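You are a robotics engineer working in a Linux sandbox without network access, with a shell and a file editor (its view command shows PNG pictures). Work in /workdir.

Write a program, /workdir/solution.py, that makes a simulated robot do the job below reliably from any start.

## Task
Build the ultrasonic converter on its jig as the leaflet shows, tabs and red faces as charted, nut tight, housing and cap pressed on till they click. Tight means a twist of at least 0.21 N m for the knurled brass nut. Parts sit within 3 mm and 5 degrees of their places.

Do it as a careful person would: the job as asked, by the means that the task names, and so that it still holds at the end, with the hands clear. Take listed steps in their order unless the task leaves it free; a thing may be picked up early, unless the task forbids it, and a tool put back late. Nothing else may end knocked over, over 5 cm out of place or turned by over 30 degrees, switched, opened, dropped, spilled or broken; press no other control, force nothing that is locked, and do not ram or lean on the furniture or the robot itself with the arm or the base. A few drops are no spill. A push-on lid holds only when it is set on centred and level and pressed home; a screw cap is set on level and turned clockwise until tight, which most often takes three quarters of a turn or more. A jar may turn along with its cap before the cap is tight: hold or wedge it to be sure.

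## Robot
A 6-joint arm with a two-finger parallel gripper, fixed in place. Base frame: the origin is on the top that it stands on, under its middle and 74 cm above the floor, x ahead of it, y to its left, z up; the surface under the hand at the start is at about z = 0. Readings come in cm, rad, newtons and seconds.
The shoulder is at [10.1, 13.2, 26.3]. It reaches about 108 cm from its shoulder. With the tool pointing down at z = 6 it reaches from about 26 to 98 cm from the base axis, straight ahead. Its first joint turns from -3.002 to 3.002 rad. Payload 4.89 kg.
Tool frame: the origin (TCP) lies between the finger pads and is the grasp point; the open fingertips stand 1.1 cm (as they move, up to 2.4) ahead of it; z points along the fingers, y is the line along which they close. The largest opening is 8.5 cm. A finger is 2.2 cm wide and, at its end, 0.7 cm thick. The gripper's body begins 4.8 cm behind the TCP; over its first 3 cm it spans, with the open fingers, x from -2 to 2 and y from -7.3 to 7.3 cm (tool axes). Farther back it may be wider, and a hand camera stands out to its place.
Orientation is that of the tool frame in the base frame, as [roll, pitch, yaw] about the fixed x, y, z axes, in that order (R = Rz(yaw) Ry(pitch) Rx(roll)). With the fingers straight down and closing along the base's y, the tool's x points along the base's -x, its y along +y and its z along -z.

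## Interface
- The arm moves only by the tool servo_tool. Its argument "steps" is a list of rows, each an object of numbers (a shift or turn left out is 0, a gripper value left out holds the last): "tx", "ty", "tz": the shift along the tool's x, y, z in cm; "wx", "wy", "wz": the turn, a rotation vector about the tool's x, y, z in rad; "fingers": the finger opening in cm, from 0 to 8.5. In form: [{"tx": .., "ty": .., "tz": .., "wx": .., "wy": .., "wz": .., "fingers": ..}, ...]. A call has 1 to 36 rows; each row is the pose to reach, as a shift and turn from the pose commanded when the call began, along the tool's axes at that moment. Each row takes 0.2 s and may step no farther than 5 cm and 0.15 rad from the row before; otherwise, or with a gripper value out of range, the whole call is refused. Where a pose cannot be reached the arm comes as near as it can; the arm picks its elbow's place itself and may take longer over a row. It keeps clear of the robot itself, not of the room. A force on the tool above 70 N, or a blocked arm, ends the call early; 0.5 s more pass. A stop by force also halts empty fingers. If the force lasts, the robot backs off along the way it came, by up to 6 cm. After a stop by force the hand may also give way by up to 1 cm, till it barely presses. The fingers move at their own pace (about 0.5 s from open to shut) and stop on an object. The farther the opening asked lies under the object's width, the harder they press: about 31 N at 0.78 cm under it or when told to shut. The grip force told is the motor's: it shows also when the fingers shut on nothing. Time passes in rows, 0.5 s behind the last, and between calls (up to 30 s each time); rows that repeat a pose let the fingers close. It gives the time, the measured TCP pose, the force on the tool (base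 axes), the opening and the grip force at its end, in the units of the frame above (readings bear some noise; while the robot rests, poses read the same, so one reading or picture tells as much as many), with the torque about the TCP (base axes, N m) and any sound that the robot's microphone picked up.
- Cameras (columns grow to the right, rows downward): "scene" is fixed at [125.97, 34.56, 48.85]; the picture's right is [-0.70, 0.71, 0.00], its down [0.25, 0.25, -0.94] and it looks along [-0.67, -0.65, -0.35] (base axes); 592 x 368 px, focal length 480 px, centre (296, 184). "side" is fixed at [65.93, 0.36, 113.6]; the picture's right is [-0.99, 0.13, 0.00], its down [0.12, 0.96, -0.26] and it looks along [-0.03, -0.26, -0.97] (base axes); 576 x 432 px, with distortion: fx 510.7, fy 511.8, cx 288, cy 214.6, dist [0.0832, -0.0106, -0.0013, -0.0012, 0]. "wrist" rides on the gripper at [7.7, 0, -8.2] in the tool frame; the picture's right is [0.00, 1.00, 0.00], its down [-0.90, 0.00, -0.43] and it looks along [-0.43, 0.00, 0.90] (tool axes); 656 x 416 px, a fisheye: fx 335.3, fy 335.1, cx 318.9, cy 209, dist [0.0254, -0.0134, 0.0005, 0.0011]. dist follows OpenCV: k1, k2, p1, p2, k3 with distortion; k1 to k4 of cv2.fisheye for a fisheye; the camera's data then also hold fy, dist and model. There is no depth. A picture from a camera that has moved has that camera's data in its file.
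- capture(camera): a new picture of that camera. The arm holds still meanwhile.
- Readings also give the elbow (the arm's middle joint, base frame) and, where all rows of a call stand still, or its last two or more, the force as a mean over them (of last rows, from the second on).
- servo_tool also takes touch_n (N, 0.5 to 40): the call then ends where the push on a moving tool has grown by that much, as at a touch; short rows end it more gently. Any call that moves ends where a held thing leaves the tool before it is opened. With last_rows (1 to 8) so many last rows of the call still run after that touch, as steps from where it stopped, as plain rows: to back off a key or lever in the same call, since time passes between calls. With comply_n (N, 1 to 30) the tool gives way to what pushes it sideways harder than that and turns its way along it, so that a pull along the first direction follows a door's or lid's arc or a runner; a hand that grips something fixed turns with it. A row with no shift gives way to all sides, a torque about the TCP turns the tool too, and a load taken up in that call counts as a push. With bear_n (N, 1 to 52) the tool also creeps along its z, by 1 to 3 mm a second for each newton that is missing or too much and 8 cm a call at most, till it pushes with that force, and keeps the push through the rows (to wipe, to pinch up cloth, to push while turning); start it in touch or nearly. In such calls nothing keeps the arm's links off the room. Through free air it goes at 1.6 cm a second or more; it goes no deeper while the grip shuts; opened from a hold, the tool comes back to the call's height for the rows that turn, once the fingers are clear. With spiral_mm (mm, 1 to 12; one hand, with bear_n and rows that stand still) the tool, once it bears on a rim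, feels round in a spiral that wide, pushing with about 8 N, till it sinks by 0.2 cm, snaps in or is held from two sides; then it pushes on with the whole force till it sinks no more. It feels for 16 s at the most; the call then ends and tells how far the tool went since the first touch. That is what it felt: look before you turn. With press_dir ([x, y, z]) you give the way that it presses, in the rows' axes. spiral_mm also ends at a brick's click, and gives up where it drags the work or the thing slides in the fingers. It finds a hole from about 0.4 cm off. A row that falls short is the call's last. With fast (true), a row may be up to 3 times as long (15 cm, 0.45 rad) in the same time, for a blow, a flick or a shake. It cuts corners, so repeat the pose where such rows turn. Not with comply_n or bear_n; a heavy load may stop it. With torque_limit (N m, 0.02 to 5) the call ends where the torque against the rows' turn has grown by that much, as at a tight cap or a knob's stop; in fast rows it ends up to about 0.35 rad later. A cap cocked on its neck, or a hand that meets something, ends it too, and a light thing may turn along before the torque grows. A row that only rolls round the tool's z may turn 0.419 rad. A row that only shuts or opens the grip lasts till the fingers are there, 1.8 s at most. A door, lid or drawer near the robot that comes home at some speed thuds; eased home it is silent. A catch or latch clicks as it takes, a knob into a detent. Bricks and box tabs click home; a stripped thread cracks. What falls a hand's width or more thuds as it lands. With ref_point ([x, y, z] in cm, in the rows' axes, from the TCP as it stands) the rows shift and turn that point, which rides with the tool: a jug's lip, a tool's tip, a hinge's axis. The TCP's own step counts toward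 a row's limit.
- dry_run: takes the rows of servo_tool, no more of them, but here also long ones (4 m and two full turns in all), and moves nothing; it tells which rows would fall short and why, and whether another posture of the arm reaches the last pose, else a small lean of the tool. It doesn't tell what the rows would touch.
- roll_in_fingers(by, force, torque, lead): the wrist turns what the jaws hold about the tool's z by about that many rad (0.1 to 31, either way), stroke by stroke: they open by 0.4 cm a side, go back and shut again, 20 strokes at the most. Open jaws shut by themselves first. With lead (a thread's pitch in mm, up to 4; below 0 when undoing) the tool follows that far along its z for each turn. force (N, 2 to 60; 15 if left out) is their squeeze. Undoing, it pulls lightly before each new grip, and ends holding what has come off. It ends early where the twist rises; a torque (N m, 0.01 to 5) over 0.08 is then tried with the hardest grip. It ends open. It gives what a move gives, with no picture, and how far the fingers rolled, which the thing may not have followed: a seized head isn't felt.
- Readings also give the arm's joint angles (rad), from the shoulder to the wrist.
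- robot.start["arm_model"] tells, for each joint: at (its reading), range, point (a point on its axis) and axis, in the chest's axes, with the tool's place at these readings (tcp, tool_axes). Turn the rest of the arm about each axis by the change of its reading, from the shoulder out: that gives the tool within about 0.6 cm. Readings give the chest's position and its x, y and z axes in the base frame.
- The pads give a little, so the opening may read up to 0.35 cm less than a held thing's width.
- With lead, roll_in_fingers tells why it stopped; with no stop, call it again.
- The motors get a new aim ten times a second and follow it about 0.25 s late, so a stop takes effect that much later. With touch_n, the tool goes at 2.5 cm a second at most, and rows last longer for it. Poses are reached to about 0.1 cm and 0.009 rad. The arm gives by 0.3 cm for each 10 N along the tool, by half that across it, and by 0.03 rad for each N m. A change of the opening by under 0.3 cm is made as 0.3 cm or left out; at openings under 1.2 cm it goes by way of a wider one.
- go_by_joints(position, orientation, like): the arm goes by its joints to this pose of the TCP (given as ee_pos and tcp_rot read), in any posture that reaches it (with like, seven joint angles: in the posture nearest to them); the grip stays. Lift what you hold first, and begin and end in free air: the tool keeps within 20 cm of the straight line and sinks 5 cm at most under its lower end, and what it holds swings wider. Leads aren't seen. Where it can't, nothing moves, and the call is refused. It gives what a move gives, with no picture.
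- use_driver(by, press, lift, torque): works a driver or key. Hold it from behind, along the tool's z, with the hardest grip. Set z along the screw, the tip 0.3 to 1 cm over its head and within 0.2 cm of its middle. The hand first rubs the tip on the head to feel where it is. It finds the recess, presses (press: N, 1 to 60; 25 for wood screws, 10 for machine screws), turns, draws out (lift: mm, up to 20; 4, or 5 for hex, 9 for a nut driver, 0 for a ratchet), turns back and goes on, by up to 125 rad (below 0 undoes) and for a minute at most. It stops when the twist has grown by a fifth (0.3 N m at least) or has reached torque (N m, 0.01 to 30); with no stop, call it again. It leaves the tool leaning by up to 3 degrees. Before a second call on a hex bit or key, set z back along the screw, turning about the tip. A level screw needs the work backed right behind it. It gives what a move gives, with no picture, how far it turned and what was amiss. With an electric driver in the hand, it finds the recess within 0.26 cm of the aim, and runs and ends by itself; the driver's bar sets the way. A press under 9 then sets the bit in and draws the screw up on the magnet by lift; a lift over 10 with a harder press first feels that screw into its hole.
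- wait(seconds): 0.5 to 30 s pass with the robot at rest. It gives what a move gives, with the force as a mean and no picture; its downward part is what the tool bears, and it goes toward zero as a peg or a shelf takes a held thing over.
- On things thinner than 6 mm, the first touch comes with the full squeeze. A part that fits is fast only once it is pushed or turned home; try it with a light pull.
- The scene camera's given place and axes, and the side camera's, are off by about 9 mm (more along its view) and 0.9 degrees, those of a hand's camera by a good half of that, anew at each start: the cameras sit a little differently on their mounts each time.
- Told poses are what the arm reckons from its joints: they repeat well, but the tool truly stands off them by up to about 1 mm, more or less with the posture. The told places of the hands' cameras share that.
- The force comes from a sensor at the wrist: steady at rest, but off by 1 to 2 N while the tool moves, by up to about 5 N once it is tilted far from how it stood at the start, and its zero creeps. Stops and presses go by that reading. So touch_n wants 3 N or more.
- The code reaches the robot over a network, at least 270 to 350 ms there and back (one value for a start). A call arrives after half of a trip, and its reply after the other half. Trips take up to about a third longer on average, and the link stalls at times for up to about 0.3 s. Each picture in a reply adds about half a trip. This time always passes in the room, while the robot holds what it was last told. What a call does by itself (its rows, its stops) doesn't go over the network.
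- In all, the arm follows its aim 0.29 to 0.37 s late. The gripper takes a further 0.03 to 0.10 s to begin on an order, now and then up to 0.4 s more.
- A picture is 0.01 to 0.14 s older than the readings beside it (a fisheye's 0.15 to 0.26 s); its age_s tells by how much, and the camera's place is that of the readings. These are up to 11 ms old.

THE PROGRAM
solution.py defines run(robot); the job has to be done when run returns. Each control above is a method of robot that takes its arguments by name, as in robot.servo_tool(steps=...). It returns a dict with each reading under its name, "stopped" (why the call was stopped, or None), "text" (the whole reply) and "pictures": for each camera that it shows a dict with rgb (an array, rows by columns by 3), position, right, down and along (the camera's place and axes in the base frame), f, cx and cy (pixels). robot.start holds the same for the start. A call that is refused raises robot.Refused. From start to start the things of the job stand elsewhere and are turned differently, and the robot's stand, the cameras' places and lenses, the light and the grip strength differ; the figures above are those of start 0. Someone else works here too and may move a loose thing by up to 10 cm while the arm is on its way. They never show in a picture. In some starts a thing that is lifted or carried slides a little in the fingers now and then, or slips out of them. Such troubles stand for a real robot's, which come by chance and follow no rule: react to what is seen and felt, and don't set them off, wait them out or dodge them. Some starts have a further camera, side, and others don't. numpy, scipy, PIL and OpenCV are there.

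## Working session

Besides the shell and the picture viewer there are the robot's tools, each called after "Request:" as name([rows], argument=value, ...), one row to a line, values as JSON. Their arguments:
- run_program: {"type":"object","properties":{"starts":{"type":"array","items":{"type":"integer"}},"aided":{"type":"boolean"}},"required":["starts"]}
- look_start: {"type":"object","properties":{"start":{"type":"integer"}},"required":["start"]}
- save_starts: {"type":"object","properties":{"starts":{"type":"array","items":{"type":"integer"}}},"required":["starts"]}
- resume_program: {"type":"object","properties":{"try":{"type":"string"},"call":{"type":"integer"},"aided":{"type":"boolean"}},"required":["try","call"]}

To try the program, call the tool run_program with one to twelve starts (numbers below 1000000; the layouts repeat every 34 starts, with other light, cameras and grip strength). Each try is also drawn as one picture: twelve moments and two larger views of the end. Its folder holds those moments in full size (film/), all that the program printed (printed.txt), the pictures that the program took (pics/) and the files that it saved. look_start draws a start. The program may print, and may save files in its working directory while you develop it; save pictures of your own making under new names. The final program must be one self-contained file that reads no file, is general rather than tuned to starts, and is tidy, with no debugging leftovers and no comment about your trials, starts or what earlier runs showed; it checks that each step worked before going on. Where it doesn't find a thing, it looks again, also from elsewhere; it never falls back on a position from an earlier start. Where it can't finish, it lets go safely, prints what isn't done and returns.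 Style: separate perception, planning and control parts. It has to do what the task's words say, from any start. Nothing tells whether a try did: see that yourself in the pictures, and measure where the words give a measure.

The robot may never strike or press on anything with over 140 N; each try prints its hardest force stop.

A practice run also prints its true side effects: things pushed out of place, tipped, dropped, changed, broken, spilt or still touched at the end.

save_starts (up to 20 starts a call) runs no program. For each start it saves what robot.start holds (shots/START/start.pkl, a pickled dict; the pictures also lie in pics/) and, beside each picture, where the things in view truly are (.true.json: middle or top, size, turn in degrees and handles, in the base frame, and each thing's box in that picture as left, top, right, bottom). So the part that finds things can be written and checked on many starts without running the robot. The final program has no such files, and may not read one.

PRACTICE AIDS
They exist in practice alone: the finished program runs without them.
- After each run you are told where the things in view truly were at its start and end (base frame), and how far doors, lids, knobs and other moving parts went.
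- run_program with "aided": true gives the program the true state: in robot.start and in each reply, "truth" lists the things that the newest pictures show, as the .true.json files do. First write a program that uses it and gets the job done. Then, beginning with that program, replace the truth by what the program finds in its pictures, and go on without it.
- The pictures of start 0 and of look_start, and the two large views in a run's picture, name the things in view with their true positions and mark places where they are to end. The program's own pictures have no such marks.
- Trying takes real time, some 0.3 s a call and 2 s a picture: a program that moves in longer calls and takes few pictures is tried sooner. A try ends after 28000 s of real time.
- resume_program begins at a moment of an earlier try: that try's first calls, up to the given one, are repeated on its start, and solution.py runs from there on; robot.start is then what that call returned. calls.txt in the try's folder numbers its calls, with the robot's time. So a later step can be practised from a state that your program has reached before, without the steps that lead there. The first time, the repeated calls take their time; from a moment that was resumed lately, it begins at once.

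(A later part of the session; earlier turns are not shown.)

View /workdir/v/sideb0.png

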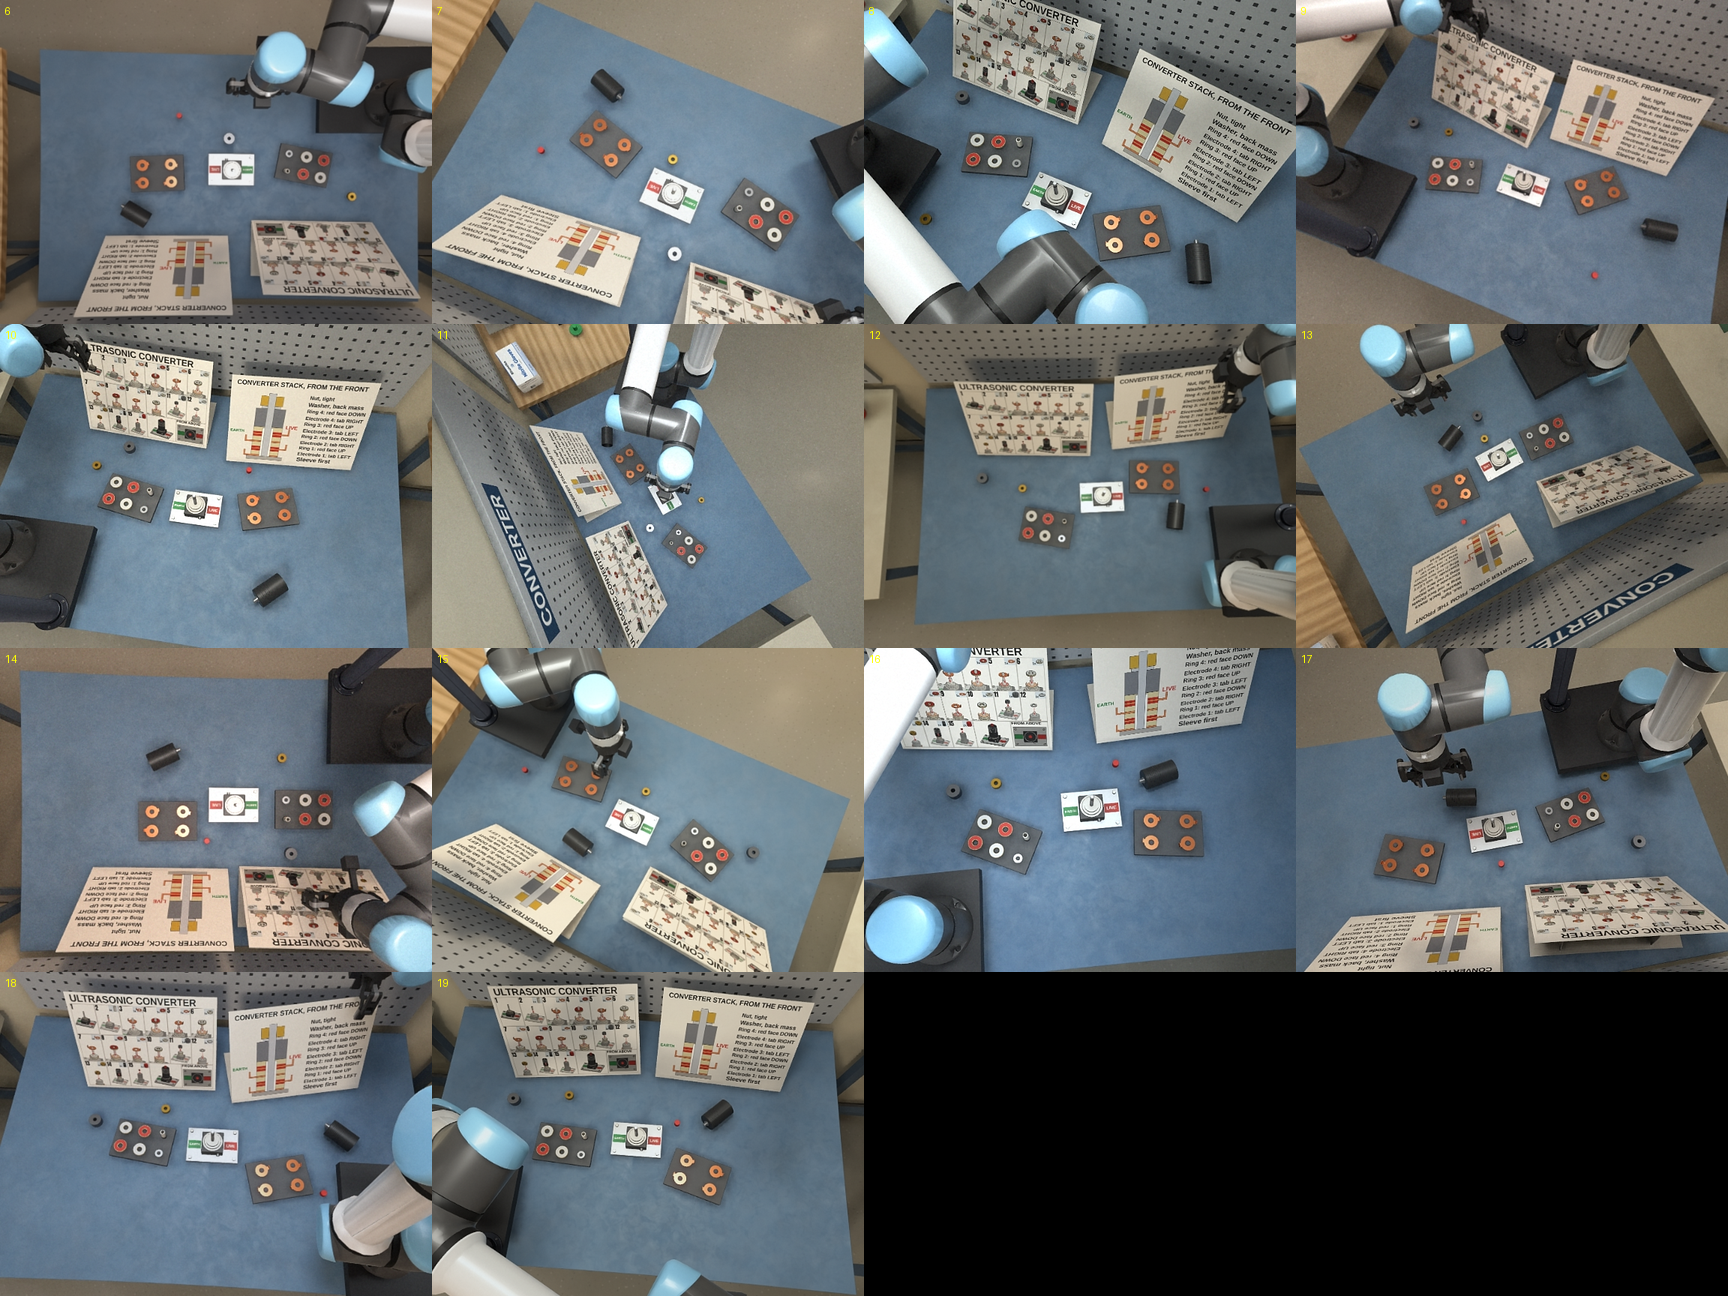

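View /workdir/v/sideb1.png

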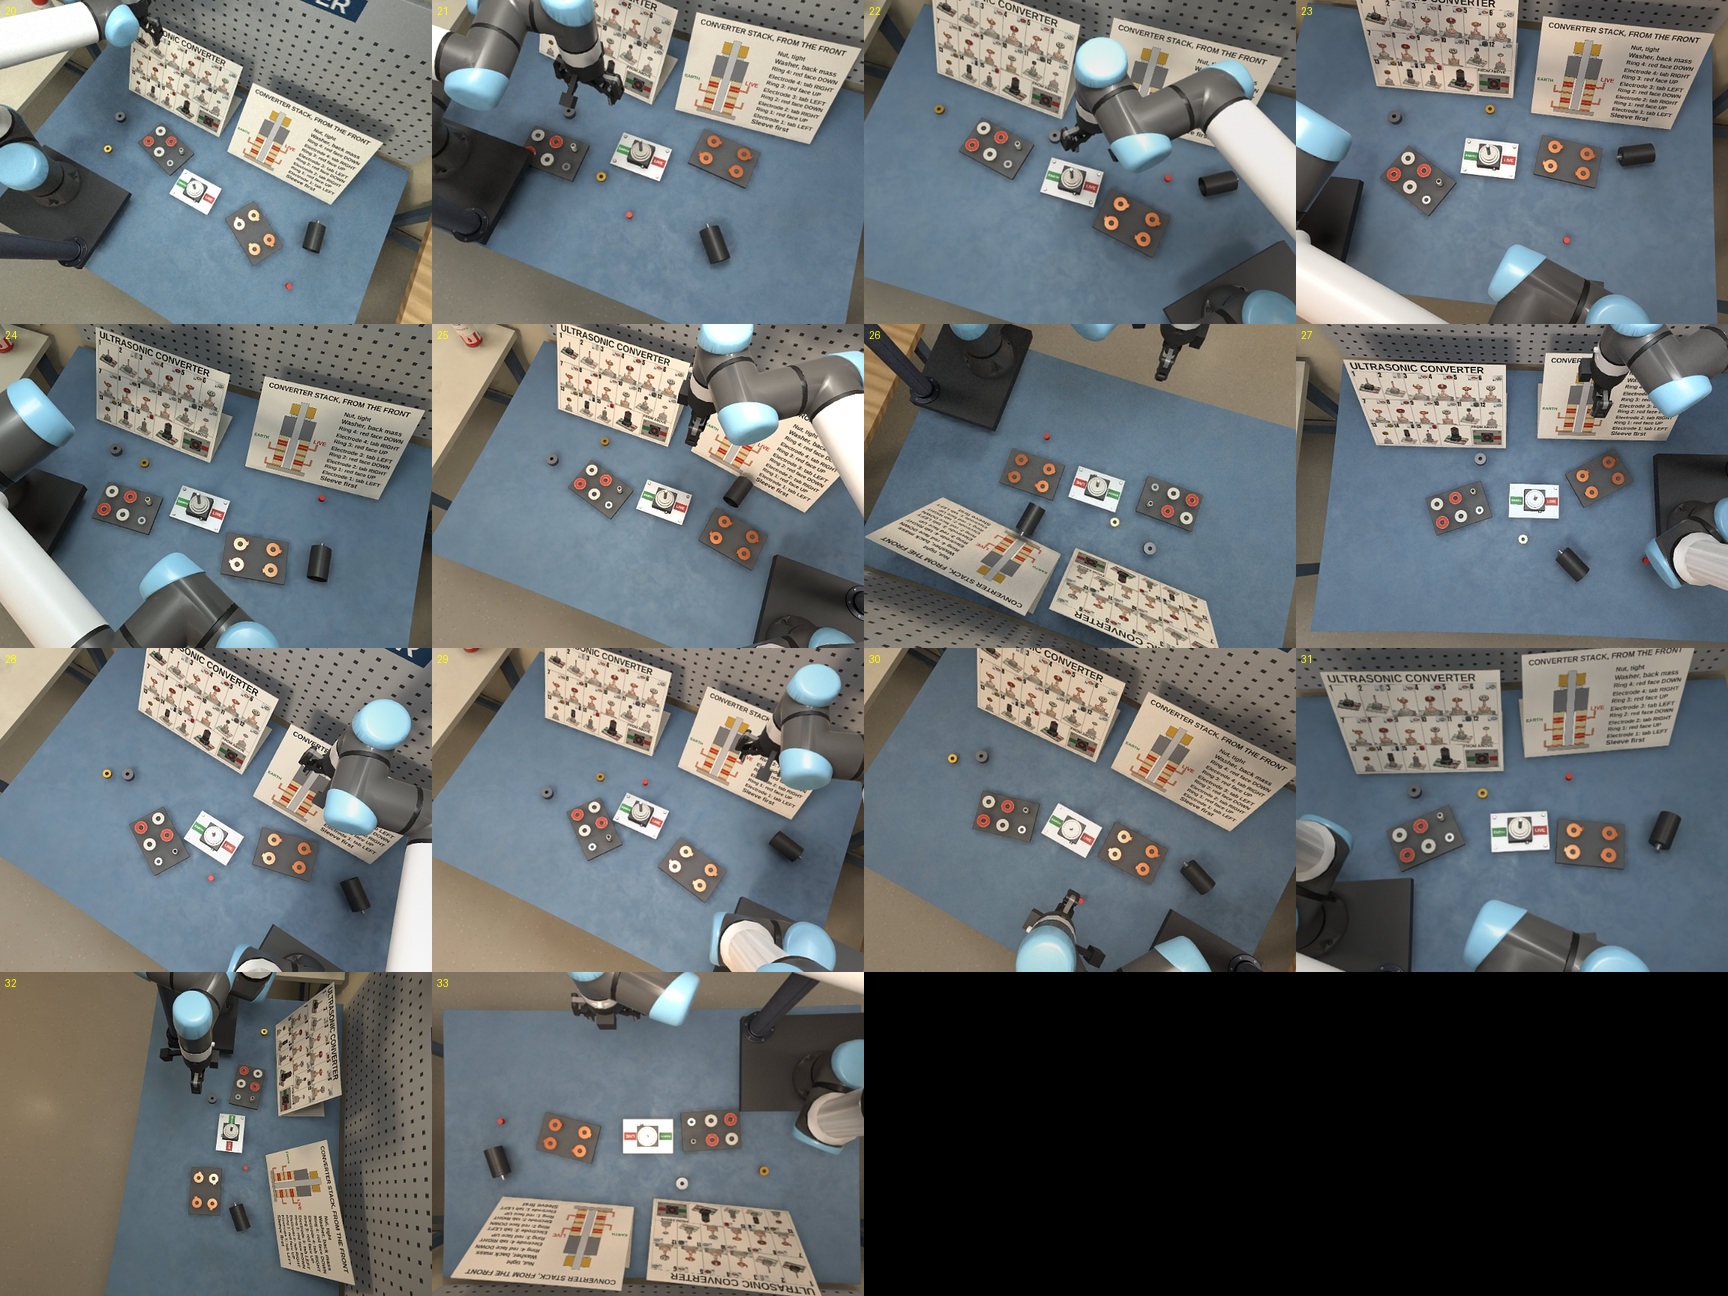

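```bash
mkdir -p /workdir/dev; cd /workdir; cat > solution.py <<'EOF'
import numpy as np, pickle, json, os, sys
from scipy.spatial.transform import Rotation as Rot
def pose(r):
    return np.array(r['ee_pos'],float), Rot.from_euler('xyz', r['tcp_rot']).as_matrix()
def down(yaw):
    # tool x along yaw
    c,s=np.cos(yaw),np.sin(yaw)
    return np.array([[c,s,0],[s,-c,0],[0,0,-1.]])
class A:
    def __init__(s,robot):
        s.r=robot; s.last=robot.start; s.log=[]
    def move(s,p,R,fingers=None,**kw):
        p0,R0=pose(s.last)
        d=R0.T@(np.array(p)-p0); w=Rot.from_matrix(R0.T@R).as_rotvec()
        n=int(max(1,np.ceil(np.linalg.norm(d)/4),np.ceil(np.linalg.norm(w)/0.13)))
        rows=[]
        for i in list(range(1,n+1))+[n]:
            f=i/n
            row=dict(zip(['tx','ty','tz','wx','wy','wz'],map(float,np.r_[d*f,w*f])))
            if fingers is not None: row['fingers']=fingers
            rows.append(row)
        s.last=s.r.servo_tool(steps=rows,**kw)
        print('move',np.round(p,2),'->',s.last['ee_pos'],s.last['tcp_rot'],s.last['stopped'],s.last['time_s'],list(s.last.get('pictures',{})))
        return s.last
    def cap(s,c='wrist'):
        r=s.r.capture(camera=c); s.log.append(r); return r
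def look(a,target,dist,az,el):
    # camera looks at target from azimuth az (direction from target to camera), elevation el
    v=np.array([np.cos(az)*np.cos(el),np.sin(az)*np.cos(el),np.sin(el)])
    c=np.array(target)+dist*v
    along=-v; right=np.cross(along,[0,0,1.]); right/=np.linalg.norm(right); dn=np.cross(along,right)
    return c,along,right,dn
def run(robot):
    print(os.getcwd(), os.listdir('.'), sys.version)
    print([k for k in robot.start], dir(robot))
    print(robot.start.get('truth'))
    a=A(robot)
    R=down(np.pi/2)   # camera on +y side, looks toward -y
    r=a.move([52,-25,25],R); print(r['text']); 
    r=a.cap(); print(r['text'], r.keys(), r.get('truth'))
    a.move([52,-29,14],R); a.cap()
    a.move([70,-35,10],R); a.cap()
    a.move([66,-32,8],R); a.cap()
    a.move([66,-28,16],R)
    a.move([30,-22,16],R)
    a.move([30,-22,8],R); a.cap()
    a.move([35,-36,12],R); a.cap()
    Rt=Rot.from_rotvec([-0.45,0,0]).as_matrix()@R
    a.move([38,-44,18],Rt); a.cap()
    a.move([62,-44,18],Rt); 
    a.move([70,-47,16],Rt); a.cap()
    a.move([80,-47,16],Rt); a.cap()
    a.move([70,-45,9],Rt); a.cap()
    a.move([78,-45,9],Rt); a.cap()
    a.move([70,-35,20],Rt)
    a.move([52,-18,16],Rt)
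    a.move([52,-22,9],Rt); a.cap()
    pickle.dump(a.log,open('log.pkl','wb'))
EOF
```

```text
(no output)
```

Request:
run_program(starts=[0], aided=true)

```text
start 0: the program ran to its end; ended at 41 s after 29 calls; force stops 0; side effects: none; picture: runs/003_start0/film.png
truly, at the start (base frame, cm): white insulating sleeve middle [64.3, -34.5, 3.5], turned 151.0 degrees; copper electrode middle [33.6, -18.4, 2.6], turned -5.0 degrees; piezo ring middle [77.7, -35.1, 2.3], turned 151.0 degrees; copper electrode middle [33.8, -24.5, 2.6], turned -161.0 degrees; piezo ring middle [74.8, -40.3, 2.3], turned 151.0 degrees; copper electrode middle [24.0, -19.5, 2.6], turned 22.0 degrees; piezo ring middle [69.5, -37.4, 2.3], turned 151.0 degrees; copper electrode middle [24.3, -25.6, 2.6], turned 179.0 degrees; piezo ring middle [72.4, -32.2, 2.3], turned 151.0 degrees; steel back mass middle [95.1, -24.7, 1.1], turned 48.0 degrees; thick washer middle [67.2, -29.3, 2.1], turned 151.0 degrees; knurled brass nut middle [96.0, -36.0, 0.6], turned -17.0 degrees; black converter housing middle [35.6, -37.4, 2.9], turned -55.0 degrees; red dust cap middle [50.0, -8.4, 0.8], turned 18.0 degrees; electrode board middle [28.9, -22.0, 1.2], turned -173.0 degrees
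truly, at the end (base frame, cm): white insulating sleeve middle [64.3, -34.5, 3.5], turned 151.0 degrees; copper electrode middle [33.6, -18.4, 2.6], turned -5.0 degrees; piezo ring middle [77.7, -35.1, 2.3], turned 151.0 degrees; copper electrode middle [33.8, -24.5, 2.6], turned -161.0 degrees; piezo ring middle [74.8, -40.3, 2.3], turned 151.0 degrees; copper electrode middle [24.0, -19.5, 2.6], turned 22.0 degrees; piezo ring middle [69.5, -37.4, 2.3], turned 151.0 degrees; copper electrode middle [24.3, -25.6, 2.6], turned 179.0 degrees; piezo ring middle [72.4, -32.2, 2.3], turned 151.0 degrees; steel back mass middle [95.1, -24.7, 1.1], turned 48.0 degrees; thick washer middle [67.2, -29.3, 2.1], turned 151.0 degrees; knurled brass nut middle [96.0, -36.0, 0.6], turned -17.0 degrees; black converter housing middle [35.6, -37.4, 2.9], turned -55.0 degrees; red dust cap middle [50.0, -8.4, 0.8], turned 18.0 degrees; ring board middle [71.0, -34.8, 1.2], turned 151.0 degrees; electrode board middle [28.9, -22.0, 1.2], turned -173.0 degrees
: [2.0, 2.7]}, {'name': 'copper electrode', 'centre': [24.3, -25.6, 2.6], 'size': [4.3, 3.8, 1.2], 'yaw': 179.0, 'tilt': 0, 'foot_top_z': [2.0, 3.2]}, {'name': 'piezo ring', 'centre': [72.4, -32.2, 2.3], 'size': [3.8, 3.8, 0.6], 'yaw': 151.0, 'tilt': 180, 'foot_top_z': [2.0, 2.7]}, {'name': 'steel back mass', 'centre': [95.1, -24.7, 1.1], 'size': [3.8, 3.8, 2.2], 'yaw': 48.0, 'tilt': 0, 'foot_top_z': [0.0, 2.2]}, {'name': 'thick washer', 'centre': [67.2, -29.3, 2.1], 'size': [2.4, 2.4, 0.2], 'yaw': 151.0, 'tilt': 0, 'foot_top_z': [2.0, 2.3]}, {'name': 'knurled brass nut', 'centre': [96.0, -36.0, 0.6], 'size': [2.8, 2.8, 1.2], 'yaw': -17.0, 'tilt': 0, 'foot_top_z': [0.0, 1.2]}, {'name': 'black converter housing', 'centre': [35.6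, -37.4, 2.9], 'size': [5.7, 5.7, 10.3], 'yaw': -55.0, 'tilt': 90, 'foot_top_z': [0.0, 5.7]}, {'name': 'red dust cap', 'centre': [50.0, -8.4, 0.8], 'size': [1.8, 1.8, 1.6], 'yaw': 18.0, 'tilt': 0, 'foot_top_z': [0.0, 1.6]}, {'name': 'ring board', 'centre': [71.0, -34.8, 1.2], 'size': [18.4, 12.4, 2.3], 'yaw': 151.0, 'tilt': 0, 'foot_top_z': [0.0, 2.3]}, {'name': 'electrode board', 'centre': [28.9, -22.0, 1.2], 'size': [18.4, 12.4, 2.3], 'yaw': -173.0, 'tilt': 0, 'foot_top_z': [0.0, 2.3]}]
move [ 52 -29  14] -> [52.0, -29.06, 14.01] [3.14, 0.0, 1.567] None 5.8 []
move [ 70 -35  10] -> [70.01, -34.97, 10.02] [3.14, 0.001, 1.567] None 8.4 []
move [ 66 -32   8] -> [66.03, -32.02, 8.02] [-3.138, 0.007, 1.578] None 10.5 []
move [ 66 -28  16] -> [65.93, -28.09, 16.03] [-3.138, -0.003, 1.567] None 12.7 []
move [ 30 -22  16] -> [30.07, -22.01, 15.83] [3.14, -0.003, 1.567] None 15.8 []
move [ 30 -22   8] -> [29.92, -22.03, 7.99] [3.136, -0.002, 1.576] None 17.3 []
move [ 35 -36  12] -> [35.05, -35.99, 12.04] [-3.138, 0.003, 1.567] None 19.7 []
move [ 38 -44  18] -> [38.01, -44.04, 18.08] [3.14, 0.449, 1.573] None 22.1 []
move [ 62 -44  18] -> [62.03, -43.88, 17.86] [-3.141, 0.452, 1.571] None 24.9 []
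move [ 70 -47  16] -> [69.97, -47.03, 16.0] [3.14, 0.452, 1.571] None 26.7 []
move [ 80 -47  16] -> [80.04, -46.97, 16.02] [-3.141, 0.452, 1.571] None 28.9 []
move [ 70 -45   9] -> [69.98, -45.04, 9.11] [-3.138, 0.446, 1.574] None 31.3 []
move [ 78 -45   9] -> [77.98, -44.96, 8.93] [3.142, 0.452, 1.571] None 33.5 []
move [ 70 -35  20] -> [70.05, -35.0, 19.99] [3.14, 0.452, 1.571] None 36.1 []
move [ 52 -18  16] -> [52.03, -17.95, 16.07] [3.14, 0.452, 1.569] None 38.6 []
move [ 52 -22   9] -> [51.96, -21.97, 9.0] [3.136, 0.443, 1.567] None 40.4 []
```

```bash
cd /workdir; ls -R runs | head -70; cut -c1-400 runs/003_start0/printed.txt | head -60; head -c 1500 runs/003_start0/calls.txt
```

```text
runs:
003_start0

runs/003_start0:
calls.txt
film
film.png
log.pkl
pics
printed.txt
solution.py

runs/003_start0/film:
00_0s.png
01_6s.png
02_6s.png
03_13s.png
04_20s.png
05_20s.png
06_25s.png
07_25s.png
08_31s.png
09_39s.png
10_39s.png
11_41s.png

runs/003_start0/pics:
000_scene.json
000_scene.png
000_side.json
000_side.png
000_wrist.json
000_wrist.png
002_wrist.json
002_wrist.png
005_wrist.json
005_wrist.png
007_wrist.json
007_wrist.png
009_wrist.json
009_wrist.png
014_wrist.json
014_wrist.png
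017_wrist.json
017_wrist.png
019_wrist.json
019_wrist.png
023_wrist.json
023_wrist.png
025_wrist.json
025_wrist.png
028_wrist.json
028_wrist.png
030_wrist.json
030_wrist.png
035_wrist.json
035_wrist.png
/workdir/runs/003_start0 ['.link', 'solution.py', 'printed.txt', 'pics'] 3.13.15 (main, Aug  5 2026, 12:25:43) [GCC 15.3.0]
['stopped', 'text', 'time_s', 'ee_pos', 'tcp_rot', 'contact_force', 'wrist_torque', 'grip_width', 'grip_force', 'joint angles', 'elbow', 'chest position', 'chest axes', 'truth', 'pictures', 'arm_model'] ['Refused', '__class__', '__delattr__', '__dict__', '__dir__', '__doc__', '__eq__', '__firstlineno__', '__format__', '__ge__', '__getattr__', '__getattribute__', '__getstate__', '__gt__', '__hash__
[{'name': 'white insulating sleeve', 'centre': [64.3, -34.5, 3.5], 'size': [1.4, 1.4, 2.9], 'yaw': 151.0, 'tilt': 0, 'foot_top_z': [2.0, 4.9]}, {'name': 'copper electrode', 'centre': [33.6, -18.4, 2.6], 'size': [4.3, 3.8, 1.2], 'yaw': -5.0, 'tilt': 0, 'foot_top_z': [2.0, 3.2]}, {'name': 'piezo ring', 'centre': [77.7, -35.1, 2.3], 'size': [3.8, 3.8, 0.6], 'yaw': 151.0, 'tilt': 0, 'foot_top_z': [2.0
move [ 52 -25  25] -> [51.96, -24.97, 24.95] [-3.14, -0.004, 1.574] None 3.6 []
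time_s: 3.6
ee_pos: [51.96, -24.97, 24.95]
tcp_rot: [-3.14, -0.004, 1.574]
contact_force: [0.8, 0.7, 0.6]
wrist_torque: [-0.1, 0.14, -0.02]
grip_width: 8.53
grip_force: 0.0
joint angles: [-0.757, 0.152, 0.0, 1.929, 2.077, 1.569, 0.808]
elbow: [11.11, -3.9, 68.31]
joints allow a turn about the tool's z of: [2.094, -3.84]
chest position: [-0.0, 0.01, 26.3]
chest axes: [[1.0, -0.0001, 0.0], [0.0001, 1.0, 0.0], [0.0, 0.0, 1.0]]
taken dict_keys(['stopped', 'text', 'taken', 'truth', 'pictures']) [{'name': 'white insulating sleeve', 'centre': [64.3, -34.5, 3.5], 'size': [1.4, 1.4, 2.9], 'yaw': 151.0, 'tilt': 0, 'foot_top_z': [2.0, 4.9]}, {'name': 'copper electrode', 'centre': [33.6, -18.4, 2.6], 'size': [4.3, 3.8, 1.2], 'yaw': -5.0, 'tilt': 0, 'foot_top_z': [2.0, 3.2]}, {'name': 'piezo ring', 'centre': [77.7, -35.1, 2.3], '
move [ 52 -29  14] -> [52.0, -29.06, 14.01] [3.14, 0.0, 1.567] None 5.8 []
move [ 70 -35  10] -> [70.01, -34.97, 10.02] [3.14, 0.001, 1.567] None 8.4 []
move [ 66 -32   8] -> [66.03, -32.02, 8.02] [-3.138, 0.007, 1.578] None 10.5 []
move [ 66 -28  16] -> [65.93, -28.09, 16.03] [-3.138, -0.003, 1.567] None 12.7 []
move [ 30 -22  16] -> [30.07, -22.01, 15.83] [3.14, -0.003, 1.567] None 15.8 []
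move [ 30 -22   8] -> [29.92, -22.03, 7.99] [3.136, -0.002, 1.576] None 17.3 []
move [ 35 -36  12] -> [35.05, -35.99, 12.04] [-3.138, 0.003, 1.567] None 19.7 []
move [ 38 -44  18] -> [38.01, -44.04, 18.08] [3.14, 0.449, 1.573] None 22.1 []
move [ 62 -44  18] -> [62.03, -43.88, 17.86] [-3.141, 0.452, 1.571] None 24.9 []
move [ 70 -47  16] -> [69.97, -47.03, 16.0] [3.14, 0.452, 1.571] None 26.7 []
move [ 80 -47  16] -> [80.04, -46.97, 16.02] [-3.141, 0.452, 1.571] None 28.9 []
move [ 70 -45   9] -> [69.98, -45.04, 9.11] [-3.138, 0.446, 1.574] None 31.3 []
move [ 78 -45   9] -> [77.98, -44.96, 8.93] [3.142, 0.452, 1.571] None 33.5 []
move [ 70 -35  20] -> [70.05, -35.0, 19.99] [3.14, 0.452, 1.571] None 36.1 []
move [ 52 -18  16] -> [52.03, -17.95, 16.07] [3.14, 0.452, 1.569] None 38.6 []
move [ 52 -22   9] -> [51.96, -21.97, 9.0] [3.136, 0.443, 1.567] None 40.4 []
1 3.6 s servo_tool
2 3.9 s capture
3 5.8 s servo_tool
4 6.2 s capture
5 8.4 s servo_tool
6 8.8 s capture
7 10.5 s servo_tool
8 10.8 s capture
9 12.7 s servo_tool
10 15.8 s servo_tool
11 17.3 s servo_tool
12 17.6 s capture
13 19.7 s servo_tool
14 20.0 s capture
15 22.1 s servo_tool
16 22.4 s capture
17 24.9 s servo_tool
18 26.7 s servo_tool
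19 27.0 s capture
20 28.9 s servo_tool
21 29.2 s capture
22 31.3 s servo_tool
23 31.6 s capture
24 33.5 s servo_tool
25 33.8 s capture
26 36.1 s servo_tool
27 38.6 s servo_tool
28 40.4 s servo_tool
29 40.7 s capture
```

```bash
cd /workdir; cat > dev/mont.py <<'EOF'
import sys
from PIL import Image, ImageDraw
def mont(files,out,cols=2,scale=1.0,crop=None):
    ims=[]
    for f in files:
        im=Image.open(f).convert('RGB')
        if crop: im=im.crop(crop)
        if scale!=1: im=im.resize((int(im.width*scale),int(im.height*scale)),Image.LANCZOS)
        ImageDraw.Draw(im).text((3,3),f.split('/')[-1] if 'runs' not in f else f.split('/')[-3]+'/'+f.split('/')[-1],fill='yellow'); ims.append(im)
    w=max(i.width for i in ims); h=max(i.height for i in ims)
    W=Image.new('RGB',(w*cols,h*((len(ims)+cols-1)//cols)))
    for k,im in enumerate(ims): W.paste(im,((k%cols)*w,(k//cols)*h))
    W.save(out)
if __name__=='__main__':
    import argparse
    ap=argparse.ArgumentParser(); ap.add_argument('files',nargs='+'); ap.add_argument('-o',default='/workdir/v/a.png'); ap.add_argument('-c',type=int,default=2); ap.add_argument('-s',type=float,default=1); ap.add_argument('--crop')
    a=ap.parse_args(); mont(a.files,a.o,a.c,a.s,tuple(map(int,a.crop.split(','))) if a.crop else None)
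EOF
P=runs/003_start0/pics; python3 dev/mont.py -s 1.4 $P/0{02,05,07,09,14,17}_wrist.png;  python3 dev/mont.py -o v/b.png -s 1.4 $P/0{19,23,25,28,30,35}_wrist.png
```

```text
(no output)
```

View /workdir/v/a.png

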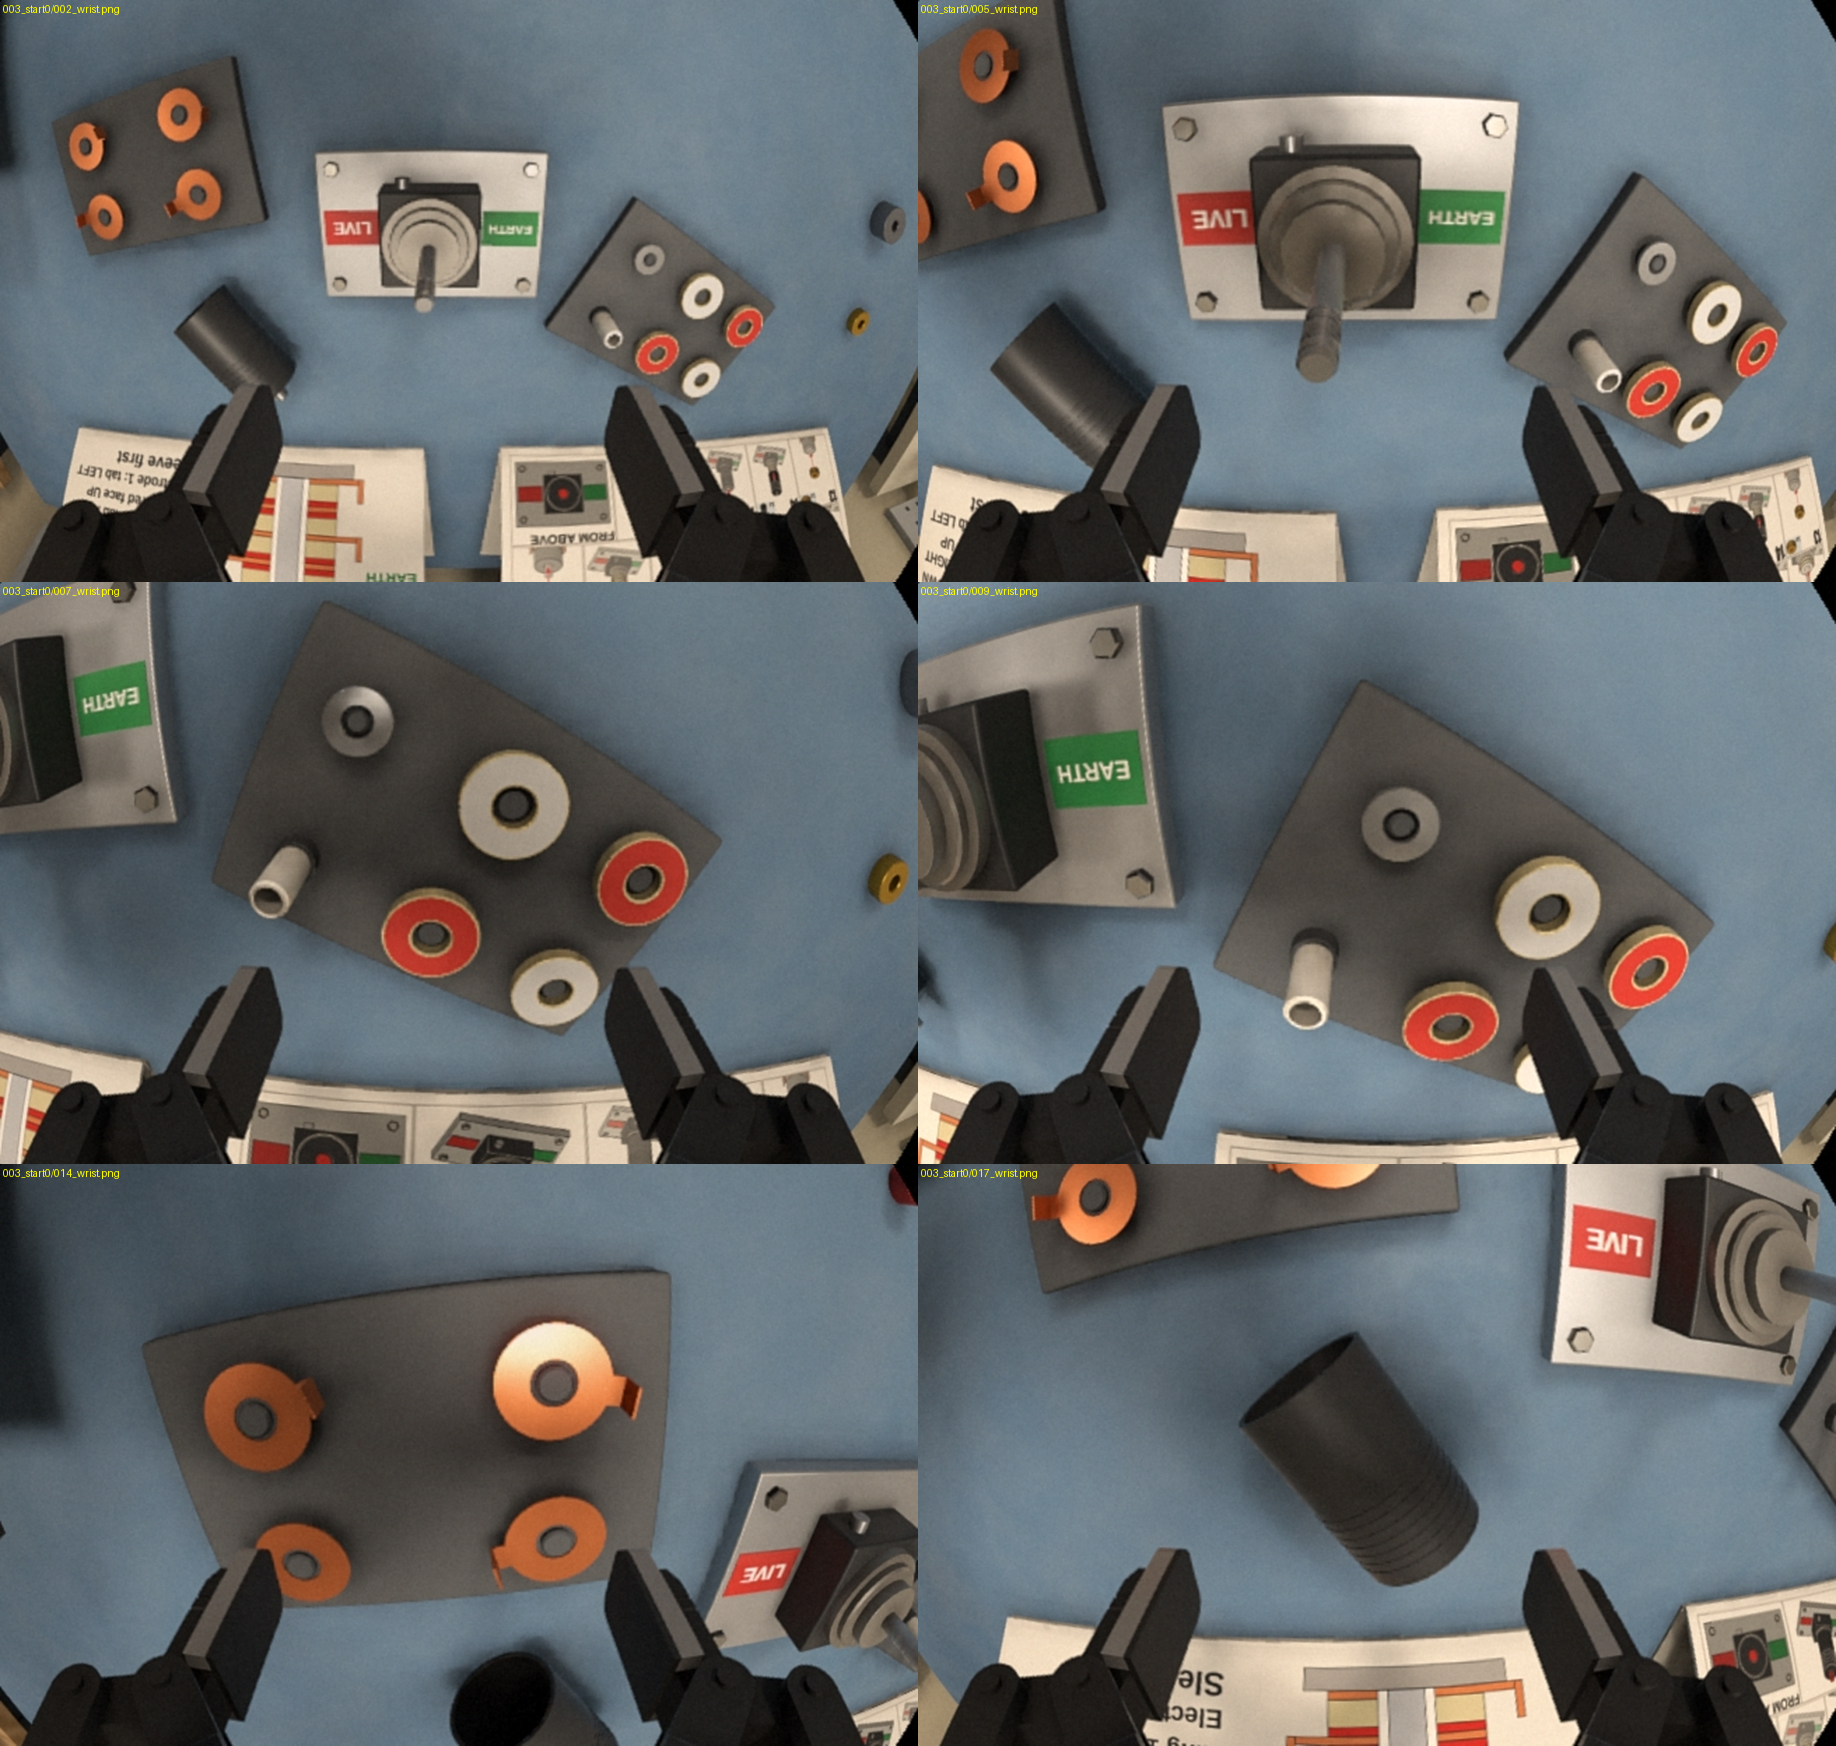

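View /workdir/v/b.png

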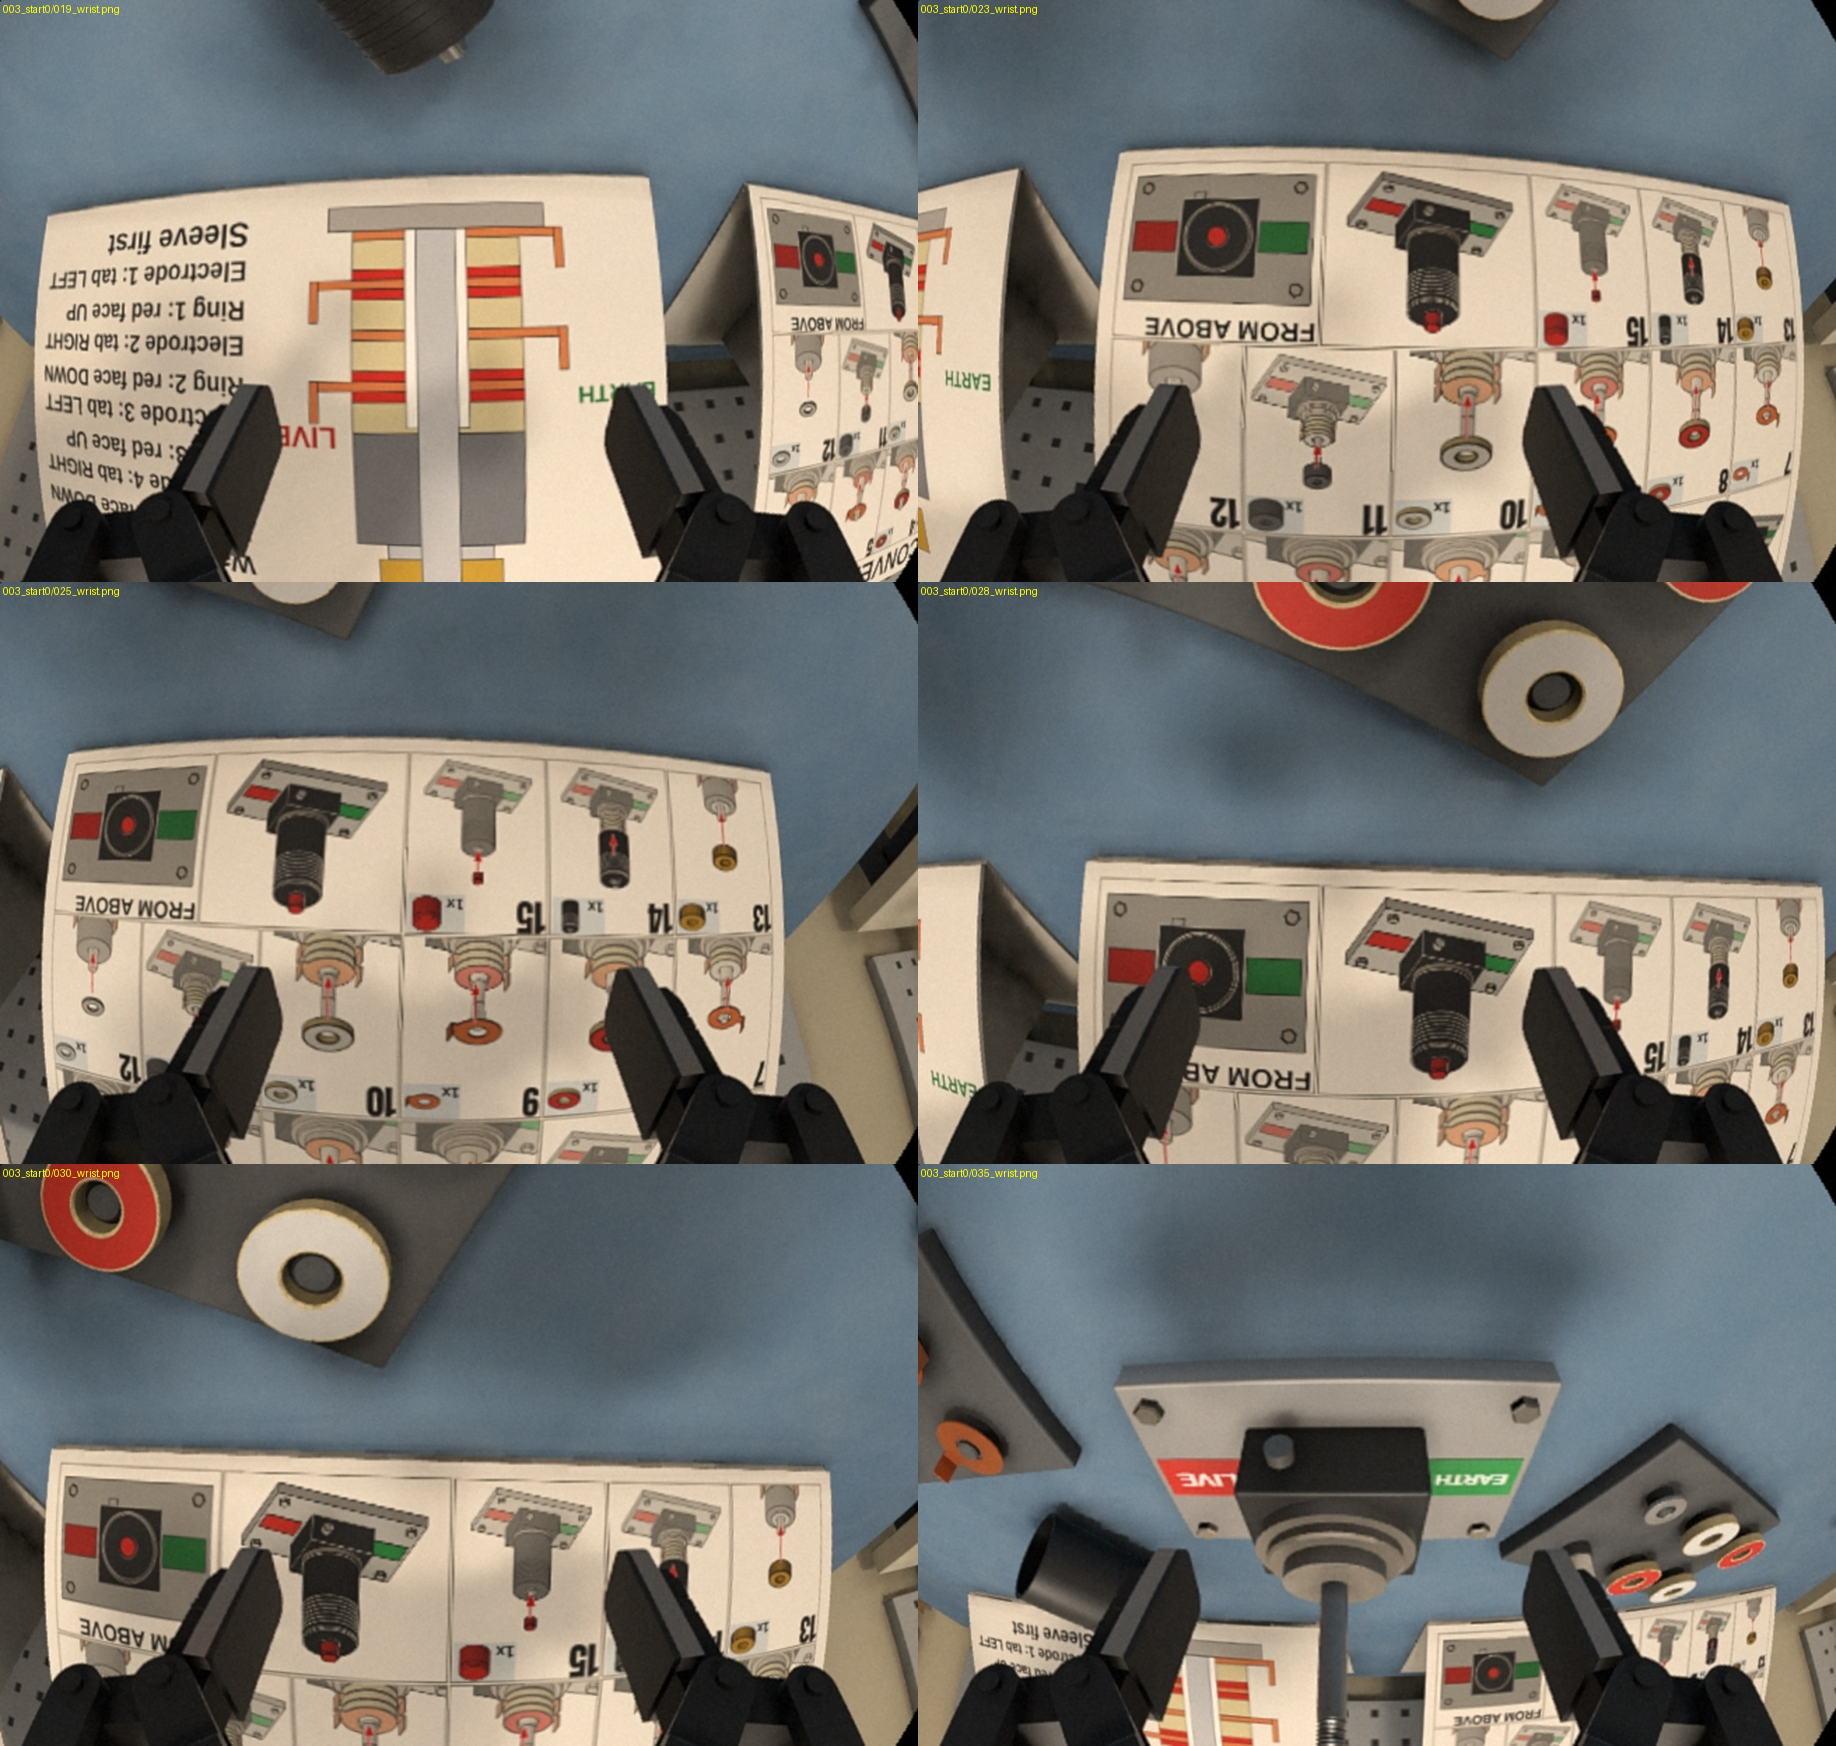

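```bash
cd /workdir; cat > dev/base.py <<'EOF'
import numpy as np, pickle, json, os, sys
from scipy.spatial.transform import Rotation as Rot
np.set_printoptions(precision=3,suppress=True,linewidth=200)
def pose(r):
    return np.array(r['ee_pos'],float), Rot.from_euler('xyz', r['tcp_rot']).as_matrix()
def down(yaw):
    c,s=np.cos(yaw),np.sin(yaw)
    return np.array([[c,s,0],[s,-c,0],[0,0,-1.]])
def rv(v): return Rot.from_rotvec(v).as_matrix()
class A:
    def __init__(s,robot):
        s.r=robot; s.last=robot.start; s.log=[]; s.p,s.R=pose(s.last)
    def move(s,p,R=None,fingers=None,step=4,hold=1,quiet=False,**kw):
        R=s.R if R is None else R; p=np.array(p,float)
        p0,R0=s.p,s.R
        d=R0.T@(p-p0); w=Rot.from_matrix(R0.T@R).as_rotvec()
        n=int(max(1,np.ceil(np.linalg.norm(d)/step),np.ceil(np.linalg.norm(w)/0.13)))
        rows=[]
        for i in list(range(1,n+1))+[n]*hold:
            f=i/n
            row=dict(zip(['tx','ty','tz','wx','wy','wz'],map(float,np.r_[d*f,w*f])))
            if fingers is not None: row['fingers']=fingers
            rows.append(row)
        s.last=r=s.r.servo_tool(steps=rows,**kw)
        pm,Rm=pose(r)
        if not quiet: print('move',p,'err',pm-p,Rot.from_matrix(Rm@R.T).as_rotvec(),'F',r['contact_force'],'T',r['wrist_torque'],'w',r['grip_width'],r['grip_force'],r['stopped'],r['time_s'])
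        s.p,s.R=(pm,Rm) if r['stopped'] else (p,R)
        return r
    def cap(s,c='wrist',tag=''):
        r=s.r.capture(camera=c); r=dict(r); r['state']=s.last; r['tag']=tag; s.log.append(r); return r
EOF
cat dev/base.py > solution.py; cat >> solution.py <<'EOF'
def run(robot):
    a=A(robot)
    R=down(np.pi/2)
    a.move([52,-15,20],R)
    a.move([52,-15,20],R)
    for d in ([0.05,0,0],[0.05,0,0],[0.1,0,0],[-0.1,0,0],[-0.05,0,0],[0,0.05,0],[0,0.1,0],[0,-0.1,0],[0,0,-0.1],[0,0,-1],[0,0,-3],[0,0,4]):
        a.move(a.p+d)
    for w in (0.003,0.003,0.01,-0.005):
        a.move(a.p,rv([w,0,0])@a.R)
    print(robot.wait(seconds=1)['text'])
    # fingertip heights
    for w in (8.5,6.0,5.0,3.8,2.6,1.4,0):
        a.move([60,-12,4],R,fingers=w,hold=3)
        a.cap(tag=f'fing{w}')
        r=a.move([60,-12,0],R,step=0.2,touch_n=3)
        print(w,r['ee_pos'])
        r=a.move(a.p,hold=2)
    print(r['text'])
    a.move([60,-12,18],R,fingers=8.5)
    J=np.array([52,-28.5,0])
    for yaw in (90,45,0,135,180,225):
        Ry=down(np.radians(yaw))
        a.move(J+[0,0,16]-1.0*Ry[:,0],Ry); a.cap(tag='jig')
    for yaw,t,h in ((180,0.5,12),(90,0.5,12),(90,0.9,9),(90,-0.3,17),(0,0.5,12)):
        Ry=down(np.radians(yaw))@rv([0,-t,0])
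        a.move(J+[0,0,20]+3*down(np.radians(yaw))[:,0],Ry)
        a.move(J+[0,0,h]+(4 if t>0 else -4)*down(np.radians(yaw))[:,0],Ry); a.cap(tag='jig'); print(a.last['joint angles'])
        a.move(J+[0,0,20]+3*down(np.radians(yaw))[:,0],Ry)
    a.move([70,-33,20],R)
    for yaw in (0,90,180):
        Ry=down(np.radians(yaw))
        a.move(np.array([70.5,-34.5,9])-3*Ry[:,0],Ry); a.cap(tag='rings')
    a.move([60,-25,22],R)
    a.move([35,-20,22],down(0)); a.cap(tag='stand')
    a.move([35,-5,18],down(0)); a.cap(tag='stand')
    a.move([35,15,18],down(0.5)); a.cap(tag='stand')
    a.move([35,-5,18],down(0)@rv([0,-0.6,0])); a.cap(tag='stand')
    pickle.dump(a.log,open('log.pkl','wb'))
EOF
```

```text
(no output)
```

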